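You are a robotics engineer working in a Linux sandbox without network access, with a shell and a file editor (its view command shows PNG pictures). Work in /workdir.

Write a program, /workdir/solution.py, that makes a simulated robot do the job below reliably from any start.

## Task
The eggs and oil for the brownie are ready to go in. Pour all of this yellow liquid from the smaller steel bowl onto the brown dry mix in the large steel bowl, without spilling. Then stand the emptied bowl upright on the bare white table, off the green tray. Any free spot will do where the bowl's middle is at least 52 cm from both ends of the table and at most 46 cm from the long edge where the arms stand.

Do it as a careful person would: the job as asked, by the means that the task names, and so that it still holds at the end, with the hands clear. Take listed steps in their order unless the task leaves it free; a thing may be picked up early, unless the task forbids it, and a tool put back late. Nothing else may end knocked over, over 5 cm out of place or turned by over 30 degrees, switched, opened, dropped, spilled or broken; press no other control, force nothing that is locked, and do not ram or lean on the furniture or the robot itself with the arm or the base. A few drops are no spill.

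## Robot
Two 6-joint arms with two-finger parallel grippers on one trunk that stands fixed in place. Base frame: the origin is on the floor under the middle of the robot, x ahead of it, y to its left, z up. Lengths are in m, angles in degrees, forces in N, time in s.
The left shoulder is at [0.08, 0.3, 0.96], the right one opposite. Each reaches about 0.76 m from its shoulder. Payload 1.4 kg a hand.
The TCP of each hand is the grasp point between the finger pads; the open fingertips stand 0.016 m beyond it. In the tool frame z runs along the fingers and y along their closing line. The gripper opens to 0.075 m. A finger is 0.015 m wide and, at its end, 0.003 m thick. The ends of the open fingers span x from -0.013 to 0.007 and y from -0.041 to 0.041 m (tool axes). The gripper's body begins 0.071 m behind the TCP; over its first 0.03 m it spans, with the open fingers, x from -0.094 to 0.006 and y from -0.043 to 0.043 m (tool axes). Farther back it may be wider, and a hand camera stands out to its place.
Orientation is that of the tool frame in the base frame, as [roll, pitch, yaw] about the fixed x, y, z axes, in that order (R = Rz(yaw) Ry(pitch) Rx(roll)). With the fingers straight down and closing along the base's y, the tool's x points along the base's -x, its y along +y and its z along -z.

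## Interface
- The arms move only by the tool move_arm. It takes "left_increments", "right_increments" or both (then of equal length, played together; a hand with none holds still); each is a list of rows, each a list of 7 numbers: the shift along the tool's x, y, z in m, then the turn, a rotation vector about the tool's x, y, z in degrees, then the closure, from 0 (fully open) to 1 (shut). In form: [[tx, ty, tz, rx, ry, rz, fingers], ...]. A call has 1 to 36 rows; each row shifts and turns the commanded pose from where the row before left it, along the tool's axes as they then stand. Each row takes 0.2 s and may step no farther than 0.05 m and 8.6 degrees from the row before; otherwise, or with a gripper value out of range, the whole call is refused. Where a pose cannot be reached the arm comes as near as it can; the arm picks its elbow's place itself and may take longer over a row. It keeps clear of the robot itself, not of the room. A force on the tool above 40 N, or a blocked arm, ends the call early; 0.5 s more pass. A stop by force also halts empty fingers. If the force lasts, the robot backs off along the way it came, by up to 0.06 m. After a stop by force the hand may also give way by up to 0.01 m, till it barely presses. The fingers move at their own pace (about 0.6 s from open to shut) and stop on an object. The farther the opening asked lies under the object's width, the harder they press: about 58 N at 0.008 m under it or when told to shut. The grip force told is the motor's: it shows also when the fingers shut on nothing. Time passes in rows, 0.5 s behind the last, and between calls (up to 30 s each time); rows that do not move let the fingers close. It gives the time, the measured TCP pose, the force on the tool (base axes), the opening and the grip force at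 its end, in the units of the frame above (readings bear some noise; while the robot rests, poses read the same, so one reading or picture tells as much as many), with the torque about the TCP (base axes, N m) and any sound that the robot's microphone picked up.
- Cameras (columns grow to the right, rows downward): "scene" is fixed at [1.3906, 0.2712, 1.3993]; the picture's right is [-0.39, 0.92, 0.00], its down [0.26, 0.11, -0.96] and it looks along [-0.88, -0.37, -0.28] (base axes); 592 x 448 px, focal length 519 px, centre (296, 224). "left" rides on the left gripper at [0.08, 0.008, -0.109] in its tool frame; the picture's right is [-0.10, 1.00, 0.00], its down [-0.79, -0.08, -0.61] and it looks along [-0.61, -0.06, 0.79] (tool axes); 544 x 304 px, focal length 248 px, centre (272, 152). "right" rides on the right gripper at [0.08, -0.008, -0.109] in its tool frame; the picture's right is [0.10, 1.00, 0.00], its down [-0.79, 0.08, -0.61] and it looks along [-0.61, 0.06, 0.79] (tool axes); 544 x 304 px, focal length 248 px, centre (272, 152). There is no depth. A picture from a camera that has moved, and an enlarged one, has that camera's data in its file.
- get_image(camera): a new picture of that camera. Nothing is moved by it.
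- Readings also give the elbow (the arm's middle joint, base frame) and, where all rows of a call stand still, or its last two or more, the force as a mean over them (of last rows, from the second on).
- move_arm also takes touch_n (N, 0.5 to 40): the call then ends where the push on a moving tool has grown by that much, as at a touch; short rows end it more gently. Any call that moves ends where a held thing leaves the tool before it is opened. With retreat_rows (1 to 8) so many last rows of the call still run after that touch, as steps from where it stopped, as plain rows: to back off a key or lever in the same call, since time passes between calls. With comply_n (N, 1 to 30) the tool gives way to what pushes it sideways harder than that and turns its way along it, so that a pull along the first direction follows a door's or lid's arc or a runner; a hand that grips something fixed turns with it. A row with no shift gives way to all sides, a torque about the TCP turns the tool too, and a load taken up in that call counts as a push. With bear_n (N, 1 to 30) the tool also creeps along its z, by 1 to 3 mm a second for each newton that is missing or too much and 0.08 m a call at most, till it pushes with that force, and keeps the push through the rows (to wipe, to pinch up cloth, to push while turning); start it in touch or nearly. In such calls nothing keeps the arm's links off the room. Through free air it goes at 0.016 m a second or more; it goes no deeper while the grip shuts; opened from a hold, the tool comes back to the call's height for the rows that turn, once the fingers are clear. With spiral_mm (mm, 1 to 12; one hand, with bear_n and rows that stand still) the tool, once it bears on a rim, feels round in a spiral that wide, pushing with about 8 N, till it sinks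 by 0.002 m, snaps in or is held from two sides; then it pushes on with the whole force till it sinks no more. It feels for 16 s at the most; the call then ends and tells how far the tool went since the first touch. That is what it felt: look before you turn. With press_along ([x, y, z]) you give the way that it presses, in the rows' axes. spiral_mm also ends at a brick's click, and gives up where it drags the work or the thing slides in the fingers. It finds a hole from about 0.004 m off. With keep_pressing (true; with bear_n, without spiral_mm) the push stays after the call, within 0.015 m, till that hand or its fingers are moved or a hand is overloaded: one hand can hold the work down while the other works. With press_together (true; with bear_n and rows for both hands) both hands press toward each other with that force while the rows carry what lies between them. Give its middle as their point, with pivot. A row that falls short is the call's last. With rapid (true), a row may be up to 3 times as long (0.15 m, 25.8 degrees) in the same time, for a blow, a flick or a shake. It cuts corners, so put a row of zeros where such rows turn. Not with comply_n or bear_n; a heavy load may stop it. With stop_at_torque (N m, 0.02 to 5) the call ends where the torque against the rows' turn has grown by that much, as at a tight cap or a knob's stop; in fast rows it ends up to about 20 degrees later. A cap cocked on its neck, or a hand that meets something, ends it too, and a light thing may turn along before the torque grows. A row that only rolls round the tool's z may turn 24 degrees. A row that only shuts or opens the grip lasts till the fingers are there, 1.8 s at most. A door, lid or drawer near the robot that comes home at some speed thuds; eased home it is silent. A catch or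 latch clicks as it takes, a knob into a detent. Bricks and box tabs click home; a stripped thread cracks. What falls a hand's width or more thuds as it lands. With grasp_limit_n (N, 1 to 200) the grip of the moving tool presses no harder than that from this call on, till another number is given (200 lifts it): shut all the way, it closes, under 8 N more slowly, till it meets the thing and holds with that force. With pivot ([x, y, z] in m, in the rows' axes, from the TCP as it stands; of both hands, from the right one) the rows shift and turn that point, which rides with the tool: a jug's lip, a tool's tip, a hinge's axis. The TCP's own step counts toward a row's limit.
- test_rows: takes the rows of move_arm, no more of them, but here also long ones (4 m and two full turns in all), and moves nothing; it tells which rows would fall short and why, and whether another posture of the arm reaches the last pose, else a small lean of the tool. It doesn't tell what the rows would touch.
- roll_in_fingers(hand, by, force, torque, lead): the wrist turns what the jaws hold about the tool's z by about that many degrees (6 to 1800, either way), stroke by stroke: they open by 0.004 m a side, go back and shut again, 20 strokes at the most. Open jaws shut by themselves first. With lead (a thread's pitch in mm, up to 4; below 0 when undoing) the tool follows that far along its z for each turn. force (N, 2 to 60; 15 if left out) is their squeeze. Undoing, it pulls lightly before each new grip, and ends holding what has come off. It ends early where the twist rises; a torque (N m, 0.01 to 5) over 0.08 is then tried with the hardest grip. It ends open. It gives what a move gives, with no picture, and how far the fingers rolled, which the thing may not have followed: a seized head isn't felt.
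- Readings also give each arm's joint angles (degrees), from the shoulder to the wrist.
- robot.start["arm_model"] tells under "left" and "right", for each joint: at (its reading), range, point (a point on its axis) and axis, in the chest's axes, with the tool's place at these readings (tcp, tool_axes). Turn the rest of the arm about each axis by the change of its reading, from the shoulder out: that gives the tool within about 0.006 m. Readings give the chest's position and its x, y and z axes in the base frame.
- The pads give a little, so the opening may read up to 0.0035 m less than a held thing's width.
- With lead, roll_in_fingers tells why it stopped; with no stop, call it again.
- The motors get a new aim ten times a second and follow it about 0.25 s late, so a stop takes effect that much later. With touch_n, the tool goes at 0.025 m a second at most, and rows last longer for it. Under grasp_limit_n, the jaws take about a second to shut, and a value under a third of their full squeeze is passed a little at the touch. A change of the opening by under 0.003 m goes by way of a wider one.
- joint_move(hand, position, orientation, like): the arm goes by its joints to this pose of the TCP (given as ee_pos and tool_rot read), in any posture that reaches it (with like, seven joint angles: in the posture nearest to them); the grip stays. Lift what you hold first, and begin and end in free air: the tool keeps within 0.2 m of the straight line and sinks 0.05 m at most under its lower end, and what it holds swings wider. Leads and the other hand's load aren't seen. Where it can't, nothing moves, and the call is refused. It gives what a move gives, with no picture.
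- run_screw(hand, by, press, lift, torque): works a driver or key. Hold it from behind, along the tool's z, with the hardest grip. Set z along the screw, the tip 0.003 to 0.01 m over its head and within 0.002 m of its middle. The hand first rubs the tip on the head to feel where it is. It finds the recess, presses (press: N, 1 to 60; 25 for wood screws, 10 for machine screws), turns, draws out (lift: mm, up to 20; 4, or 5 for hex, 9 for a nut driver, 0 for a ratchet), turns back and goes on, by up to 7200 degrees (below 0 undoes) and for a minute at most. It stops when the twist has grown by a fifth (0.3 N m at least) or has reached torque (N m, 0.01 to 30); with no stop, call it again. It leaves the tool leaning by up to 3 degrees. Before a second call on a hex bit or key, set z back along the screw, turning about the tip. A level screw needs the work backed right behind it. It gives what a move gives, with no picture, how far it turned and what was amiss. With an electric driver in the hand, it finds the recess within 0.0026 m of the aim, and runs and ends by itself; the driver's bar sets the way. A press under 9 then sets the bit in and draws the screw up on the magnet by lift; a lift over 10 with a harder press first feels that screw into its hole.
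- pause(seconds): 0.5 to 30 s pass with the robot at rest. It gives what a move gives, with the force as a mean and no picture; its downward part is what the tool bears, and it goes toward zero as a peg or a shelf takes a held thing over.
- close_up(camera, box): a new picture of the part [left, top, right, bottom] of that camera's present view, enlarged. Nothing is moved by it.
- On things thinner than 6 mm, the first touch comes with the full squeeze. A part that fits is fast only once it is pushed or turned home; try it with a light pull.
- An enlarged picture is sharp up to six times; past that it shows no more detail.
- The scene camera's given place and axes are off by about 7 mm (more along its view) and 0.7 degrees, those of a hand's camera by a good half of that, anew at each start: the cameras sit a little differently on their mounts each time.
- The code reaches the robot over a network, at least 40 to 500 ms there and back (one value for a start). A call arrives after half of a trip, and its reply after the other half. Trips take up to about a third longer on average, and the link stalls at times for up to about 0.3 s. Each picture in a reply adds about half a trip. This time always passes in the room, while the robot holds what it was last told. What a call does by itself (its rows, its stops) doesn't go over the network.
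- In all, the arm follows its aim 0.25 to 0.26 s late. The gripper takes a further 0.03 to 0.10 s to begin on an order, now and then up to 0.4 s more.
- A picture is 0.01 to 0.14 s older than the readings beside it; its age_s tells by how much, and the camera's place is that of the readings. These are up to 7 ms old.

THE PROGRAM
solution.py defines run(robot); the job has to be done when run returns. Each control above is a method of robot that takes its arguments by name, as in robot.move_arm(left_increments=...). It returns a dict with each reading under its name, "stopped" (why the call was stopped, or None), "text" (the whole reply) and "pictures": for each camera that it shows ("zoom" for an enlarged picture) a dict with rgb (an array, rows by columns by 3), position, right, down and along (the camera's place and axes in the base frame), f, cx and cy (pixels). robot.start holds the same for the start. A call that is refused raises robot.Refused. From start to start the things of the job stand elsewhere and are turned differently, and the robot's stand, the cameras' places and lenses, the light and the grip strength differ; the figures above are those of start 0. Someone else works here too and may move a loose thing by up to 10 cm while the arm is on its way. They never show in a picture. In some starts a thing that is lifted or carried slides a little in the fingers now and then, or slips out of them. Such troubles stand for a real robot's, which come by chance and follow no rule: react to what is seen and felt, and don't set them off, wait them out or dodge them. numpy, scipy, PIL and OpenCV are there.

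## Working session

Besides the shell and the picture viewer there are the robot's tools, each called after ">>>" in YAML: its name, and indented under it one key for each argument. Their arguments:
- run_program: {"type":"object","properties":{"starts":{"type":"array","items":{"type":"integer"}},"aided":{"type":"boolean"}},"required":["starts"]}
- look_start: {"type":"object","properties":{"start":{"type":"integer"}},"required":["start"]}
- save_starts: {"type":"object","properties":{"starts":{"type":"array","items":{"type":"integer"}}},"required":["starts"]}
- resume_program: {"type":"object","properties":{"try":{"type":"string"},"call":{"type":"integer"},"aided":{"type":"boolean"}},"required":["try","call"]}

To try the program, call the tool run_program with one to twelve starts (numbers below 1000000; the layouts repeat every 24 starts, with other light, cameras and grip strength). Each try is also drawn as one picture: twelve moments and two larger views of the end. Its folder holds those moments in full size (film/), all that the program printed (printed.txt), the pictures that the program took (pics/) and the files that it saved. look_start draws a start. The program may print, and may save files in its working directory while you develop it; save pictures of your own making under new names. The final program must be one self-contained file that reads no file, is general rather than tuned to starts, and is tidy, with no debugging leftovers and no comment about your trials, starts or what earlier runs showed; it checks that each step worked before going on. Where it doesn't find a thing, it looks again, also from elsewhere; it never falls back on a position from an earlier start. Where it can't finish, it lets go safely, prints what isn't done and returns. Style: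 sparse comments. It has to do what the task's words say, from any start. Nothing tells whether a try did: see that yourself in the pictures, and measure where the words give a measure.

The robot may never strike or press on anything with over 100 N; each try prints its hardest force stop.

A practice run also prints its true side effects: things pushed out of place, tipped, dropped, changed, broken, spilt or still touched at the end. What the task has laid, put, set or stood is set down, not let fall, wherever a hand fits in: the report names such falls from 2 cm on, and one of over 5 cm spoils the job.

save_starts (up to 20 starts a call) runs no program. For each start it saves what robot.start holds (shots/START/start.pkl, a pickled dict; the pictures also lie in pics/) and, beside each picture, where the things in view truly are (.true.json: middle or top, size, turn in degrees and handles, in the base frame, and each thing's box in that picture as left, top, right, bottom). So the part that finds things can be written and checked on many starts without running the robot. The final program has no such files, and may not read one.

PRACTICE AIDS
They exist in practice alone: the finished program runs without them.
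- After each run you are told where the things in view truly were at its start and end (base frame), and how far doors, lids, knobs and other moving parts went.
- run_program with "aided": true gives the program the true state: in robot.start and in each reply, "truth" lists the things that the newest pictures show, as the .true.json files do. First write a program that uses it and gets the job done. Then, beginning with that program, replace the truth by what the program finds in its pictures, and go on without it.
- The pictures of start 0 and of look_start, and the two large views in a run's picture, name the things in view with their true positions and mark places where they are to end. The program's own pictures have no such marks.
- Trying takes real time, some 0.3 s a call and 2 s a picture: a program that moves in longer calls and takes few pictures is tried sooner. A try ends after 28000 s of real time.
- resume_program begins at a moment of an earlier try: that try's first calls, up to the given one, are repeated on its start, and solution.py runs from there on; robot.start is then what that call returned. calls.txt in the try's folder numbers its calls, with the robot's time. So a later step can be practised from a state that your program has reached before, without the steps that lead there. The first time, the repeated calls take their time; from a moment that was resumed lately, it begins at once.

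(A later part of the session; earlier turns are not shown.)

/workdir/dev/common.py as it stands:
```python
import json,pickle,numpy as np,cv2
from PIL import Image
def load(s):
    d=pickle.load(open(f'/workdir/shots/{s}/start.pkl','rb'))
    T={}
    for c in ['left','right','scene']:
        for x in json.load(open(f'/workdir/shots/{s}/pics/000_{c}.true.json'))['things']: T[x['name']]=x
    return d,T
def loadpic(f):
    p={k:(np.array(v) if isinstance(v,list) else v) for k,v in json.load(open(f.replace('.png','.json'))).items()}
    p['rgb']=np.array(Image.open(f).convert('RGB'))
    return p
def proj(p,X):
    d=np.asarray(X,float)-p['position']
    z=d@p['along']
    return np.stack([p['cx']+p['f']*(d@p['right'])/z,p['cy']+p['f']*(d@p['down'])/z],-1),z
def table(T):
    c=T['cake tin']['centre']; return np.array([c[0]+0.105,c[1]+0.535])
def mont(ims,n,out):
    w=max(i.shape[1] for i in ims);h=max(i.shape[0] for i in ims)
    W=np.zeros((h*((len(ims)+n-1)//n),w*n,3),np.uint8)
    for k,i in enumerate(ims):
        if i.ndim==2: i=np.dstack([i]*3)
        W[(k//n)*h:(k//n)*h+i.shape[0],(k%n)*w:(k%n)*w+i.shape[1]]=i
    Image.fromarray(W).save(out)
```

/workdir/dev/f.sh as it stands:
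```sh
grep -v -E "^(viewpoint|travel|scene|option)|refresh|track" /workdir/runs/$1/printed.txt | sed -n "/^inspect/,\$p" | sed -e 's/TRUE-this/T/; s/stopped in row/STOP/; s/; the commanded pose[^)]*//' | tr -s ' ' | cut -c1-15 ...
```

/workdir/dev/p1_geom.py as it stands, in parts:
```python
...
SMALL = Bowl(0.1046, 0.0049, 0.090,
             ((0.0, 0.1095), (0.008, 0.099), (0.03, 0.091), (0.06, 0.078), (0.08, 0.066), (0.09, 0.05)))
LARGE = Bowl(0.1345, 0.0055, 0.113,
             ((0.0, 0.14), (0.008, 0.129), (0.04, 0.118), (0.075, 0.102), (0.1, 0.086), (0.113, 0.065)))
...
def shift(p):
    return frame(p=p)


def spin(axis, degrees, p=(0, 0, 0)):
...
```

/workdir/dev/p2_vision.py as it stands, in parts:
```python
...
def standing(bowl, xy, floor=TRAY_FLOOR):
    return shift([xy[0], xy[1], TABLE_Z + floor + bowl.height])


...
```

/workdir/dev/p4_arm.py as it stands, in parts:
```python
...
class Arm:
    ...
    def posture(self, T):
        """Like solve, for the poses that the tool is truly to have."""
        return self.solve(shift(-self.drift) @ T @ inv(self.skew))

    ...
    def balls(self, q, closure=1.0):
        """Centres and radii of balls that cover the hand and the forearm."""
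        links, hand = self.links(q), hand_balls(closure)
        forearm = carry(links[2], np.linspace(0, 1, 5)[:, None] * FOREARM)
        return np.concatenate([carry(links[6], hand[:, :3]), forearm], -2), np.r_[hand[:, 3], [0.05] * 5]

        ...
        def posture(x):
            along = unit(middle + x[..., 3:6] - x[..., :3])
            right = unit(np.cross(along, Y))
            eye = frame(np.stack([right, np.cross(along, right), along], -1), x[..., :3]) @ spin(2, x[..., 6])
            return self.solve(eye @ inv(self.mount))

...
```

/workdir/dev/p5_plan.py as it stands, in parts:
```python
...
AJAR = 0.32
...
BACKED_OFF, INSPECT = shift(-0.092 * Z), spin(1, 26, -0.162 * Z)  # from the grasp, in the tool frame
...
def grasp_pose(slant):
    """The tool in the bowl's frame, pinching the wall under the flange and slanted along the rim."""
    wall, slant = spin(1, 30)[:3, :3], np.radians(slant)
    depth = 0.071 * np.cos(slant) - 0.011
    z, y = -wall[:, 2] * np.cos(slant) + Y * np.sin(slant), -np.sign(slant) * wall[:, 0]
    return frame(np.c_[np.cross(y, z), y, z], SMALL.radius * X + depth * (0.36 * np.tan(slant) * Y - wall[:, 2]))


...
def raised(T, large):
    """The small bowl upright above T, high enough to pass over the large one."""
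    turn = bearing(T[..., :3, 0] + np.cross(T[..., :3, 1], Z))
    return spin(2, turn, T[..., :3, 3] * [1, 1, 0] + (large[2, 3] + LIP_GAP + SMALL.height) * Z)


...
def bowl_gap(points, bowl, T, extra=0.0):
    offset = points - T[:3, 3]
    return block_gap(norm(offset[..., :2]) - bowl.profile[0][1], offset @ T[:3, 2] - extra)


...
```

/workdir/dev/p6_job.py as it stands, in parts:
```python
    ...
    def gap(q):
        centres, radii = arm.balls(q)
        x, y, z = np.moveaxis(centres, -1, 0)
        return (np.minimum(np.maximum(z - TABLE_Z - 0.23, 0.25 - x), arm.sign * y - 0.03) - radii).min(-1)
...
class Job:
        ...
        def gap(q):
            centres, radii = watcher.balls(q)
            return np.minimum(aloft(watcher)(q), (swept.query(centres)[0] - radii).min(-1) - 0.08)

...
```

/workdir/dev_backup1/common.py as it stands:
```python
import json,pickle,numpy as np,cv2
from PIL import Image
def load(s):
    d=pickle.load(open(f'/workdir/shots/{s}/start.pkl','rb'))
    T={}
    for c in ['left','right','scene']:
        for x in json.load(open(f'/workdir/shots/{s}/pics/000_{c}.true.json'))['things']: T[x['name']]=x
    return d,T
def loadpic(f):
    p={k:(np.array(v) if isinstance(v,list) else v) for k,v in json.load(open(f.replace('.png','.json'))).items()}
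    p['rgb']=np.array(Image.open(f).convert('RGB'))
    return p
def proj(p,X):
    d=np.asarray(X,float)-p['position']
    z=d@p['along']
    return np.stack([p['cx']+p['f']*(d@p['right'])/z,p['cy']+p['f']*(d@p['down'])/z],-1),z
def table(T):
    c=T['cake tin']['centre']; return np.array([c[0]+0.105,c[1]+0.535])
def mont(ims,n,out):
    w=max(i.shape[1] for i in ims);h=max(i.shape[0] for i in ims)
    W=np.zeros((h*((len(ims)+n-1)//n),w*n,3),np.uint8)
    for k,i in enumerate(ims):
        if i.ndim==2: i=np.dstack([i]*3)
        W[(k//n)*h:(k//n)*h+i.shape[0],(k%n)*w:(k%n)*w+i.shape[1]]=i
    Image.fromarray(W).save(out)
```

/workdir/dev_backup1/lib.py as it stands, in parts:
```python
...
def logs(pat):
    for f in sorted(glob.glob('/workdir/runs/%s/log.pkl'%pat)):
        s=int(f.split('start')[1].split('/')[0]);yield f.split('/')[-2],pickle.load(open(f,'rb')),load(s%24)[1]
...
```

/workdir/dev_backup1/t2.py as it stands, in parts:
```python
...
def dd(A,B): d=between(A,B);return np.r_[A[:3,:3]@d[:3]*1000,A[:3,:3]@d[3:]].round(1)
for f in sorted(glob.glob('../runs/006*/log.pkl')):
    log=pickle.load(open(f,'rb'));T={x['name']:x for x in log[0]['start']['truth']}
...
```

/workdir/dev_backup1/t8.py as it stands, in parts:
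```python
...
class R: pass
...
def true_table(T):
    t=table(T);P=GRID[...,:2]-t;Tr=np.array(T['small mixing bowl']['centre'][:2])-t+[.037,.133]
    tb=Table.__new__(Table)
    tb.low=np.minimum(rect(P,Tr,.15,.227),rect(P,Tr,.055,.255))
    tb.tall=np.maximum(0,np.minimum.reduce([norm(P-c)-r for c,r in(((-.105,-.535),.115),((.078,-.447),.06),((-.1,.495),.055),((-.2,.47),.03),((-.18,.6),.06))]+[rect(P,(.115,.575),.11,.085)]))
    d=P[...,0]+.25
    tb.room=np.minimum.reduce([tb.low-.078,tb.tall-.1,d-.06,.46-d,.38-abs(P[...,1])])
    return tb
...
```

```bash
cd /workdir/dev; grep -H '!! moved' ../runs/*/printed.txt | grep -v 'small mixing' | sed 's/..\/runs\///; s/\/printed.txt//' | cut -c1-140 | head -20; echo; grep -B3 -H 'was moved\|no longer' ../runs/*/printed.txt | grep '!! moved' | sed 's/..\/runs\///; s/\/printed.txt//' | cut -c1-140; echo; bash f.sh 017_start88 | sed -n '30,50p' | cut -c1-135; echo; bash f.sh 017_start89 | grep -E "inspect|gauge|hold|held|moved" | head -22; grep -E "refresh" ../runs/017_start89/printed.txt | tr -s ' '| head -20
```

```text
009_start0:  !! moved 14 lid [0.39, 0.55, 1.02] [0.4, 0.67, 1.067] 90.0 0
009_start0:  !! moved 15 lid [0.4, 0.67, 1.067] [0.39, 0.55, 1.02] 75.0 0
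009_start0:  !! moved 15 lid [0.39, 0.55, 1.02] [0.4, 0.67, 1.067] 90.0 0
009_start0:  !! moved 16 lid [0.4, 0.67, 1.067] [0.39, 0.55, 1.02] 75.0 0
009_start0:  !! moved 16 lid [0.39, 0.55, 1.02] [0.4, 0.67, 1.067] 90.0 0
009_start0:  !! moved 16 lid [0.4, 0.67, 1.067] [0.39, 0.8, 1.167] 110.0 0
009_start0:  !! moved 17 lid [0.39, 0.8, 1.167] [0.39, 0.55, 1.02] 75.0 0
009_start0:  !! moved 35 fork [0.592, 0.143, 0.98] [0.923, -0.052, 0.904] 90.0 4
009_start0:  !! moved 36 fork [0.923, -0.052, 0.904] [0.592, 0.143, 0.98] -111.0 138
009_start0:  !! moved 36 fork [0.592, 0.143, 0.98] [0.923, -0.052, 0.904] 90.0 4
009_start0:  !! moved 37 fork [0.923, -0.052, 0.904] [0.592, 0.143, 0.98] -111.0 138
009_start0:  !! moved 37 fork [0.592, 0.143, 0.98] [0.923, -0.052, 0.904] 90.0 4
009_start0:  !! moved 38 fork [0.923, -0.052, 0.904] [0.591, 0.143, 0.98] -111.0 139
009_start0:  !! moved 38 fork [0.591, 0.143, 0.98] [0.923, -0.052, 0.904] 90.0 4
009_start0:  !! moved 39 fork [0.923, -0.052, 0.904] [0.591, 0.143, 0.98] -111.0 139
009_start0:  !! moved 39 fork [0.591, 0.143, 0.98] [0.923, -0.052, 0.904] 90.0 4
009_start0:  !! moved 40 fork [0.923, -0.052, 0.904] [0.591, 0.143, 0.98] -111.0 139
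009_start0:  !! moved 40 fork [0.591, 0.143, 0.98] [0.923, -0.052, 0.904] 90.0 4
009_start0:  !! moved 41 fork [0.923, -0.052, 0.904] [0.591, 0.143, 0.98] -111.0 139
011_start65:  !! moved 72 large mixing bowl [0.619, 0.214, 0.962] [0.613, 0.21, 0.967] 97.0 5


 held T [-6. -5. -7.] tilt 1/0 room 14.0 3.0
 57 gauge S d [-5. -4. -2.] 0.7 sc 0.80 [0.72 0.87] T [ 3. 1. -1.] tilt 1/1
 hold [ 0.098 0.016 -0.03 ] [-0.628 0.43 -0.648] yellow 0.951 nan
 58 r 11 t 108.0 (405) e [-1. -0. -1.] lag [-0.1 -0.5 0.9 -1. -0.1 0.3] ld 5.7/62 w 0.0101 50 
 held T [ 2. -1. -3.] tilt 1/0 room 20.0 13.0
 59 r 9 t 110.5 (412) e [-0. 1. 1.] lag [-0.1 -0.2 0.4 -0.1 0.1 0.4] ld 2.9/29 w 0.0101 50 
 60 r 9 t 113.0 (419) e [-0. 0. 4.] lag [-0.2 0.2 0.4 -0.3 0.5 0.7] ld 0.0/3 w 0.0101 50 
 held T [ 3. -0. 4.] tilt 1/0 room 23.0 22.0
 63 gauge S d [1. 0. 2.] 0.3 sc 0.79 [0.73 0.85] T [ 2. -0. -1.] tilt 1/1
 hold [ 0.098 0.016 -0.033] [-0.625 0.432 -0.65 ] yellow 0.868 nan
 64 r 5 t 116.3 (431) e [-0. 1. 4.] lag [-0.2 0.1 0.4 -0.3 0.3 0.3] ld 0.0/3 w 0.0504 0 
 65 r 15 t 119.6 (437) e [ -2. -4. -15.] lag [ 0.1 1.7 -5.8 2.5 -0.3 0.2] ld 0.0/16 w 0.0504 0 ['right hand out of reach, approached as
FAULT out of reach True
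Taking the job up anew: the arm stopped early (out of reach).
 67 r 23 t 126.6 (453) e [-1. 3. -5.] lag [-0.5 1.8 -2.6 1.7 0.1 -1.6] ld 0.0/5 w 0.0504 0 
 71 leaning S d [-2. -3. -2.] 0.8 sc 0.87 [0.83 0.91] T [5. 5. 2.] tilt 0/1
found [0.416 0.267 0.993] [0.584 0.039 1.018] [0.835 0.635 0.881 0.735 0.717 0.862]
table 0.328 1 2.198 middle 0.0 0.521 0.125
watcher 0.851 0.757 [0.986 0.991 1. 0.936]
 88 l 17 t 164.6 (556) e [-1. 0. 0.] lag [-0.4 0.4 -0.2 0.2 0.3 -0.3] ld 0.0/0 w 0.0513 0 
 89 l 17 t 168.7 (567) e [-1. -2. 0.] lag [ 0.5 0.3 -0.1 -0.1 -0.1 0.3] ld 0.0/1 w 0.0513 0 

inspect [-0.001 -0. -0.004] [ 1.2 0. -0.6] 0.53 0.0
 !! moved 28 large mixing bowl [0.622, 0.214, 0.961] [0.633, 0.215, 0.961] 102.0 0
Taking the job up anew: a bowl was moved.
inspect [ 0.002 0. -0.004] [0.8 1.4 0.2] 0.647 0.07
 !! moved 66 small mixing bowl [0.585, -0.033, 0.95] [0.586, -0.028, 0.951] 95.0 2
 held T [ -1. 6. -16.] tilt 1/0 room 48.0 51.0
 71 gauge S d [ 3. 5. -11.] 1.4 sc 0.69 [0.62 0.76] T [-3. -1. 1.] tilt 1/1
 hold [ 0.094 0.016 -0.016] [-0.685 0.503 -0.527] yellow 0.358 nan
 held T [-3. -0. 4.] tilt 1/0 room 10.0 11.0
 76 gauge S d [-1. 1. 2.] 1.2 sc 0.60 [0.34 0.85] T [ 0. -1. -0.] tilt 1/1
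 hold [ 0.093 0.016 -0.02 ] [-0.671 0.518 -0.53 ] yellow 0.381 nan
 held T [1. 1. 2.] tilt 22/22 room 32.0 16.0
 81 gauge S d [2. 4. 7.] 1.3 sc 0.65 [0.4 0.91] T [-3. -3. -1.] tilt 22/21
 hold [ 0.094 0.016 -0.027] [-0.686 0.516 -0.513] yellow nan nan
 held T [-9. 3. -6.] tilt 2/0 room 21.0 23.0
 87 gauge S d [-5. 6. -9.] 1.8 sc 0.71 [0.63 0.79] T [-4. -2. 1.] tilt 2/2
 hold [ 0.088 0.015 -0.019] [-0.668 0.515 -0.538] yellow 0.806 nan
 held T [-5. 0. 1.] tilt 1/0 room 27.0 16.0
 92 gauge S d [-3. 1. -0.] 0.5 sc 0.82 [0.76 0.88] T [-2. -3. -0.] tilt 1/0
 hold [ 0.085 0.014 -0.02 ] [-0.661 0.518 -0.543] yellow 0.722 nan
 held T [-2. -3. 4.] tilt 0/0 room 36.0 29.0
 held T [-2. -1. 4.] tilt 0/0 room 40.0 38.0
 24 refresh S d [ 1. -3. 1.] 1.2 sc 0.86 [0.94 0.79] TRUE-this [-1. 1. -1.] tilt 0/1
 24 refresh L d [5. 1. 1.] 1.5 sc 0.75 [0.56 0.94] TRUE-this [-6. -2. -1.] tilt 0/1
 27 refresh S d [ 1. -3. 1.] 1.2 sc 0.86 [0.94 0.79] TRUE-this [-1. 1. -1.] tilt 0/1
 27 refresh L d [ 4. -0. 2.] 0.5 sc 0.70 [0.47 0.93] TRUE-this [-4. 0. -2.] tilt 0/0
 31 refresh S d [ 2. -3. 1.] 1.5 sc 0.76 [0.83 0.69] TRUE-this [-0. 0. -1.] tilt 0/2
 31 refresh L d [13. 3. -1.] 0.9 sc 0.76 [0.59 0.93] TRUE-this [-2. -2. 1.] tilt 0/1
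 58 refresh S d [ 1. -4. 0.] 1.1 sc 0.87 [0.95 0.79] TRUE-this [-1. 2. -1.] tilt 0/1
 58 refresh L d [5. 2. 0.] 0.3 sc 0.69 [0.46 0.92] TRUE-this [-5. -1. -0.] tilt 0/0
 61 refresh S d [ 1. -3. 1.] 1.2 sc 0.86 [0.93 0.79] TRUE-this [-0. 1. -1.] tilt 0/1
 61 refresh L d [ 1. 1. -2.] 0.4 sc 0.76 [0.6 0.93] TRUE-this [-2. -0. 2.] tilt 0/0
 65 refresh S d [ 4. -4. 1.] 1.3 sc 0.75 [0.78 0.72] TRUE-this [-2. 1. -1.] tilt 0/1
 65 refresh L d [ 1. 1. -1.] 0.9 sc 0.77 [0.6 0.93] TRUE-this [-1. -1. 1.] tilt 0/1
 103 refresh S d [1. 2. 1.] 0.2 sc 0.88 [0.87 0.89] TRUE-this [-2. -3. -1.] tilt 0/0
 103 refresh L d [2. 0. 0.] 0.3 sc 0.84 [0.75 0.92] TRUE-this [ 0. -0. -0.] tilt 0/0
```

```bash
cd /workdir/dev; grep -H '!! moved' ../runs/01*/printed.txt | grep -v 'small mixing' | sed 's/..\/runs\///; s/\/printed.txt//' | cut -c1-140 | head; grep -l "was moved\|no longer" ../runs/*/printed.txt; sed -n '/^inspect/,/anew/p' ../runs/017_start89/printed.txt | grep -v refresh | head -6 | tr -s ' '; grep option ../runs/017_start89/printed.txt | head -6| tr -s ' '; ls ../runs/017_start89/film; python3 - <<'E'
from lib import *
for name,log,T in logs('017_start89'):
    e=[e for e in log if e['kind']=='draw' and e['n']==31][0]
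    b,a=[v['rgb'] for v in e['views']]
mont([a,b],2,'/tmp/a.png')
E
```

```text
011_start65:  !! moved 72 large mixing bowl [0.619, 0.214, 0.962] [0.613, 0.21, 0.967] 97.0 5
011_start65:  !! moved 78 large mixing bowl [0.611, 0.21, 0.968] [0.613, 0.215, 0.961] 99.0 0
011_start65:  !! moved 110 large mixing bowl [0.609, 0.215, 0.961] [0.605, 0.215, 0.962] 106.0 0
011_start65:  !! moved 152 large mixing bowl [0.594, 0.215, 0.961] [0.589, 0.215, 0.962] 123.0 0
011_start65:  !! moved 156 large mixing bowl [0.587, 0.215, 0.962] [0.585, 0.212, 0.965] 126.0 4
011_start65:  !! moved 157 large mixing bowl [0.585, 0.212, 0.965] [0.584, 0.209, 0.968] 127.0 6
011_start65:  !! moved 162 large mixing bowl [0.584, 0.208, 0.969] [0.572, 0.176, 0.967] 131.0 5
011_start65:  !! moved 163 large mixing bowl [0.572, 0.176, 0.967] [0.578, 0.18, 0.961] 126.0 0
011_start69:  !! moved 77 cake tin [0.515, -0.585, 0.937] [0.539, -0.643, 0.937] 109.0 0
011_start69:  !! moved 77 silicone spatula [0.515, -0.745, 0.906] [0.515, -0.749, 0.906] 175.0 0
../runs/011_start49/printed.txt
../runs/011_start64/printed.txt
../runs/011_start70/printed.txt
../runs/017_start89/printed.txt
inspect [-0.001 -0. -0.004] [ 1.2 0. -0.6] 0.53 0.0
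 25 l 12 t 62.3 (164) e [-1. -0. 0.] lag [ 0.1 0.1 -0. -0.2 -0. 0.1] ld 0.0/1 w 0.0507 0 
 !! moved 28 large mixing bowl [0.622, 0.214, 0.961] [0.633, 0.215, 0.961] 102.0 0
 28 l 14 t 67.4 (238) e [3. 3. 3.] lag [-0.2 0.4 -0.2 0.2 -0.8 -0.2] ld 0.0/4 w 0.0507 0 
 29 l 3 t 68.7 (258) e [-1. 2. 1.] lag [-0.2 0.4 -0.2 -0.1 0.2 0.1] ld 0.0/5 w 0.0507 0 
Taking the job up anew: a bowl was moved.
option right 42 [0.446 inf 0.108] -120.0 [-100. -180. -240. 0.] [ 0.486 -0.268] -130.0 0.062
option right 48 [0.827 inf 0.092] -110.0 [-100. -180. -240. 0.] [ 0.486 -0.268] -130.0 0.062
option right 54 [1.309 inf 0.086] -110.0 [-100. -180. -240. 0.] [ 0.486 -0.268] -150.0 0.062
option left 42 [1.279 0.094 0.99 ] 180.0 [-130. 60. 80. 0.] [ 0.438 -0.196] 160.0 0.014
option left 48 [1.264 0.053 0.716] 180.0 [-130. 60. 100. 0.] [ 0.45 -0.22] 160.0 0.026
option left 54 [1.553 0.029 0.534] -170.0 [-140. 60. 80. 0.] [ 0.45 -0.22] 160.0 0.026
00_0s.png
01_12s.png
02_27s.png
03_40s.png
04_62s.png
05_76s.png
06_92s.png
07_106s.png
08_133s.png
09_149s.png
10_182s.png
11_196s.png
```

View /tmp/a.png

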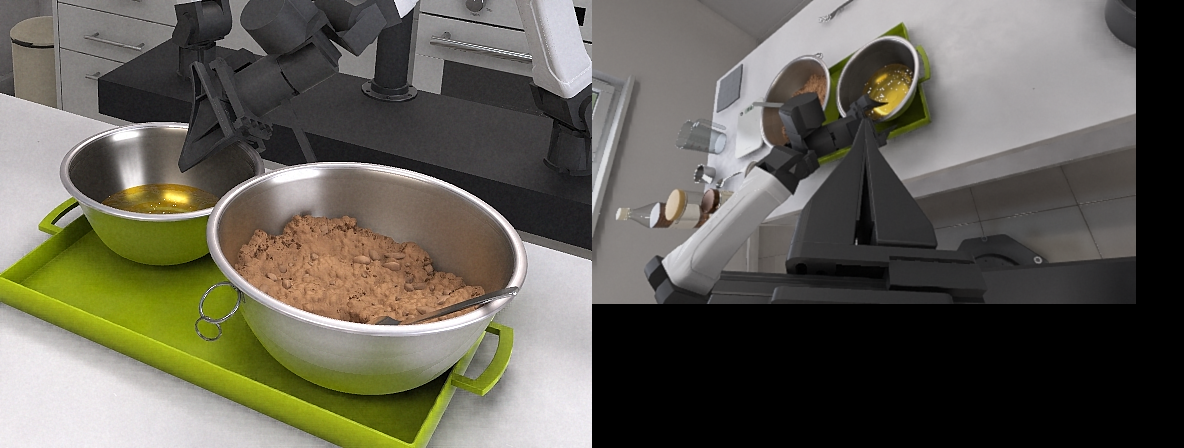

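```bash
cd /workdir/dev; python3 - <<'E'
from t8 import *
for s in (17,7):
    r=R();r.start,T=load(s);tb=true_table(T)
    S,L=[standing(b,T[n+' mixing bowl']['centre']) for b,n in((SMALL,'small'),(LARGE,'large'))]
    arm=Arm(r,'left')
    for sl in (42,48):
      for b in (-180,-170,-160,-150):
        g=grasp_pose(sl);P=S@spin(2,b)
        q,room=arm.posture(np.stack([P@g@shift(-d*Z) for d in (0,.03,.06,.092)]+[P@g@INSPECT,raised(P,L)@g]))
        c,rad=arm.balls(q,AJAR)
        print(s,sl,b,room.round(),((bowl_gap(c,LARGE,L,0.03)-rad).min(-1)*1000).round(),((tb.gap(c)-rad).min(-1)*1000).round(),q[-2].round(),q[-1].round())
E
```

```text
17 42 -180 [50. 55. 58. 58. 32.  7.] [18. 15. 15. 19. 72. 76.] [ -0.  20.  41.  64. 113. 153.] [-39.  15.  76.  56.   5.  57.] [-36.  35.  41.  57. -19.  57.]
17 42 -170 [46. 52. 57. 61. 28.  5.] [46. 47. 51. 57. 97. 91.] [ -0.  19.  41.  66. 119. 153.] [-45.  20.  69.  60.  13.  44.] [-40.  39.  35.  57.  -8.  48.]
17 42 -160 [39. 45. 50. 55. 17. -6.] [ 74.  78.  85.  93. 121. 108.] [ -0.  19.  41.  67. 123. 151.] [-49.  29.  55.  69.  21.  30.] [-43.  50.  14.  66.   2.  40.]
17 42 -150 [ 28.  34.  40.  44.  -6. -11.] [101. 108. 117. 128. 143. 123.] [ -0.  19.  39.  65. 125. 140.] [-53.  52.  14.  93.  26.  17.] [-45.  52.  14.  65.  11.  31.]
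17 48 -180 [56. 60. 58. 57. 38. 13.] [13.  8.  6.  8. 62. 66.] [  5.  23.  42.  63. 107. 158.] [-35.  10.  83.  50.  -3.  61.] [-35.  30.  50.  49. -25.  57.]
17 48 -170 [54. 60. 66. 68. 37. 12.] [41. 40. 42. 47. 87. 81.] [  5.  23.  43.  66. 114. 158.] [-41.  13.  80.  51.   7.  47.] [-38.  32.  49.  46. -14.  48.]
17 48 -160 [48. 55. 61. 67. 32.  7.] [ 69.  72.  76.  84. 112. 100.] [  5.  22.  42.  67. 119. 158.] [-47.  19.  72.  56.  16.  34.] [-42.  37.  40.  48.  -3.  40.]
17 48 -150 [38. 46. 52. 58. 17. -6.] [ 96. 102. 109. 120. 136. 120.] [  5.  22.  41.  65. 122. 157.] [-52.  30.  56.  66.  24.  20.] [-45.  51.  14.  61.   7.  33.]
7 42 -180 [63. 62. 61. 60. 33. 30.] [18. 15. 15. 19. 72. 76.] [ -0.  20.  41.  64. 113. 153.] [-43.   1.  92.  55.   7.  53.] [-40.  16.  70.  47. -16.  55.]
7 42 -170 [72. 69. 67. 66. 30. 27.] [46. 47. 51. 57. 97. 91.] [ -0.  19.  41.  66. 119. 153.] [-50.   6.  85.  58.  16.  39.] [-44.  18.  67.  45.  -6.  46.]
7 42 -160 [66. 71. 71. 67. 22. 20.] [ 74.  78.  85.  93. 121. 109.] [ -0.  19.  41.  67. 123. 153.] [-55.  15.  75.  66.  23.  25.] [-47.  23.  60.  47.   5.  37.]
7 42 -150 [54. 59. 63. 64. 11. 11.] [101. 108. 117. 128. 143. 130.] [ -0.  19.  39.  65. 125. 153.] [-58.  27.  57.  77.  28.  11.] [-49.  31.  47.  53.  14.  29.]
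7 48 -180 [63. 62. 60. 58. 39. 36.] [13.  8.  6.  8. 62. 66.] [  5.  23.  42.  63. 107. 158.] [-38.  -4.  98.  49.  -0.  57.] [-38.  13.  75.  41. -23.  55.]
7 48 -170 [67. 64. 62. 60. 38. 34.] [41. 40. 42. 47. 87. 81.] [  5.  23.  43.  66. 114. 158.] [-46.  -0.  95.  50.  10.  43.] [-42.  14.  74.  38. -11.  46.]
7 48 -160 [72. 68. 65. 62. 33. 29.] [ 69.  72.  76.  84. 112. 100.] [  5.  22.  42.  67. 119. 158.] [-53.   6.  87.  55.  20.  29.] [-46.  18.  69.  38.   0.  38.]
7 48 -150 [65. 71. 71. 68. 25. 21.] [ 96. 102. 109. 120. 136. 121.] [  5.  22.  41.  65. 122. 158.] [-58.  16.  75.  63.  27.  15.] [-49.  24.  60.  42.  11.  30.]
```

```bash
cd /workdir/dev; bash f.sh 017_start83 | head -22 | cut -c1-130; cat > own.py <<'E'
from lib import *
ims=[]
for name,log,T in logs(sys.argv[1]):
    o=[e for e in log if e['kind']=='own']
    for e in [o[int(k)] for k in sys.argv[2:] if int(k)<len(o)]:
        im=cv2.resize(e['rgb'],None,fx=.55,fy=.55,interpolation=cv2.INTER_AREA);cv2.putText(im,name[9:]+' %d'%e['n'],(3,14),0,.5,(255,0,0),1);ims.append(im)
mont(ims,4,'/tmp/a.png')
E
python3 own.py '017*' 0
```

```text
inspect [-0.015 0.004 0.007] [-0.8 0.4 -1.1] 0.724 0.305
 25 r 12 t 67.4 (173) e [-0. -0. -3.] lag [ 0. -0.3 -0.2 -0. -0. 0.2] ld 0.0/3 w 0.0508 0 
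 28 r 14 t 72.7 (192) e [-1. -1. 10.] lag [ 0.1 1.2 -0.1 -0. 0. -0. ] ld 0.0/7 w 0.0508 0 
 29 r 3 t 74.3 (202) e [-0. -1. 9.] lag [ 0.1 1.1 -0. 0. 0. -0. ] ld 0.0/13 w 0.0508 0 
 !! moved 32 small mixing bowl [0.584, -0.299, 0.95] [0.596, -0.302, 0.953] 84.0 4
 32 r 6 t 78.3 (278) e [2. 2. 9.] lag [-0.1 0.7 0.1 0.5 -0.5 0.3] ld 0.0/13 w 0.0105 55 
 33 r 9 t 81.0 (304) e [2. 3. 7.] lag [-0.2 0.6 -0. 0.6 -0.4 0. ] ld 4.2/29 w 0.0105 55 
 34 r 9 t 83.7 (316) e [ 0. 3. -3.] lag [-0.1 -0.3 -0.3 0.4 -0.8 -0.2] ld 5.7/53 w 0.0105 56 
 held T [ 11. 1. -11.] tilt 6/0 room 57.0 60.0
 37 gauge S d [ 13. -7. -10.] 5.4 sc 0.77 [0.7 0.84] T [1. 1. 1.] tilt 6/6
 hold [ 0.084 0.014 -0.023] [-0.653 0.462 -0.6 ] yellow nan nan
Taking the job up anew: the bowl has slid in the fingers.
 40 gauge S d [0. 0. 0.] 0.2 sc 0.77 [0.7 0.84] T [1. 1. 1.] tilt 6/6
 hold [ 0.084 0.014 -0.023] [-0.651 0.464 -0.601] yellow nan nan
 41 r 9 t 90.0 (362) e [ 1. 3. -2.] lag [-0.1 -0.2 -0.4 0.8 -0.6 -0.2] ld 5.7/50 w 0.0105 55 
 held T [ 1. 2. -2.] tilt 0/0 room 64.0 61.0
 42 r 8 t 92.5 (376) e [ 0. 3. -1.] lag [-0.1 -0. -0.3 0.5 -0.5 -0.1] ld 2.9/25 w 0.0105 55 
 43 r 8 t 94.9 (384) e [0. 2. 2.] lag [-0. 0.2 -0. -0. -0.6 0. ] ld 0.0/2 w 0.0105 55 
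 held T [-0. 3. 4.] tilt 1/0 room 68.0 67.0
 46 gauge S d [-0. -1. 1.] 1.5 sc 0.68 [0.75 0.6 ] T [ 1. -0. 0.] tilt 1/2
 hold [ 0.084 0.014 -0.023] [-0.67 0.447 -0.593] yellow 0.609 nan
 47 r 5 t 99.3 (422) e [0. 3. 2.] lag [-0.1 0.2 -0. 0. -0.7 0. ] ld 0.0/3 w 0.0505 0 
```

View /tmp/a.png

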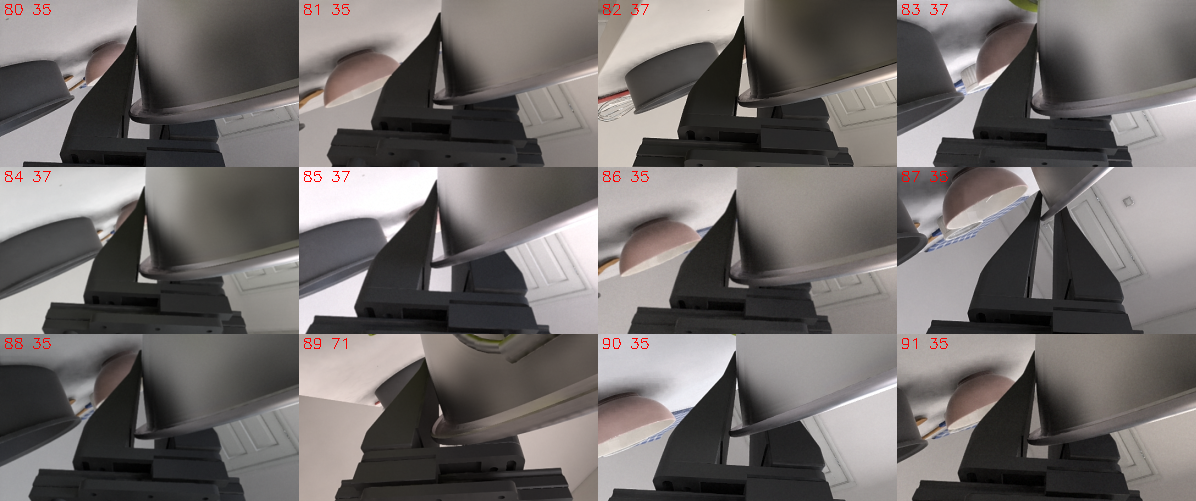

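```bash
cd /workdir/dev; grep -B9 -A3 'moved 77 cake' ../runs/011_start69/printed.txt | tr -s ' ' | cut -c1-150
```

```text
 71 r 6 t 147.6 (3523) e [-156. -217. 5.] lag [ 45.6 0.5 -0.9 -25.8 -47.9 33.7] ld 0.0 w 0.0107 50 
 held TRUE-this [-177. -195. 31.] tilt 15/0 room 71.0 72.0
 72 r 3 t 148.8 (3567) e [-155. -217. 10.] lag [ 45.4 0.8 -0.3 -26.2 -48. 33.9] ld 0.0 w 0.0107 49 
 held TRUE-this [-176. -194. 35.] tilt 15/0 room 73.0 72.0
 74 gauge S d [-8. 15. 6.] 1.3 sc 0.64 [0.74 0.55] TRUE-this [-6. 3. -0.] tilt 15/15
 hold [ 0.084 0.008 -0.023] [-0.664 0.551 -0.506] yellow nan nan
Taking the job up anew: the bowl doesn't come to stand.
 76 gauge S d [-0. -1. 0.] 0.2 sc 0.65 [0.76 0.53] TRUE-this [-6. 4. -0.] tilt 15/15
 hold [ 0.083 0.008 -0.023] [-0.667 0.549 -0.504] yellow nan nan
 !! moved 77 cake tin [0.515, -0.585, 0.937] [0.539, -0.643, 0.937] 109.0 0
 !! moved 77 silicone spatula [0.515, -0.745, 0.906] [0.515, -0.749, 0.906] 175.0 0
 77 r 24 t 154.0 (3767) e [ -73. -159. -21.] lag [ 23.7 -38.8 55.6 -62.8 -17.4 50.2] ld 0.3 w 0.0107 50 ['right hand out of reach, approached as far a
Taking the job up anew: the right arm stopped early (out of reach).
```

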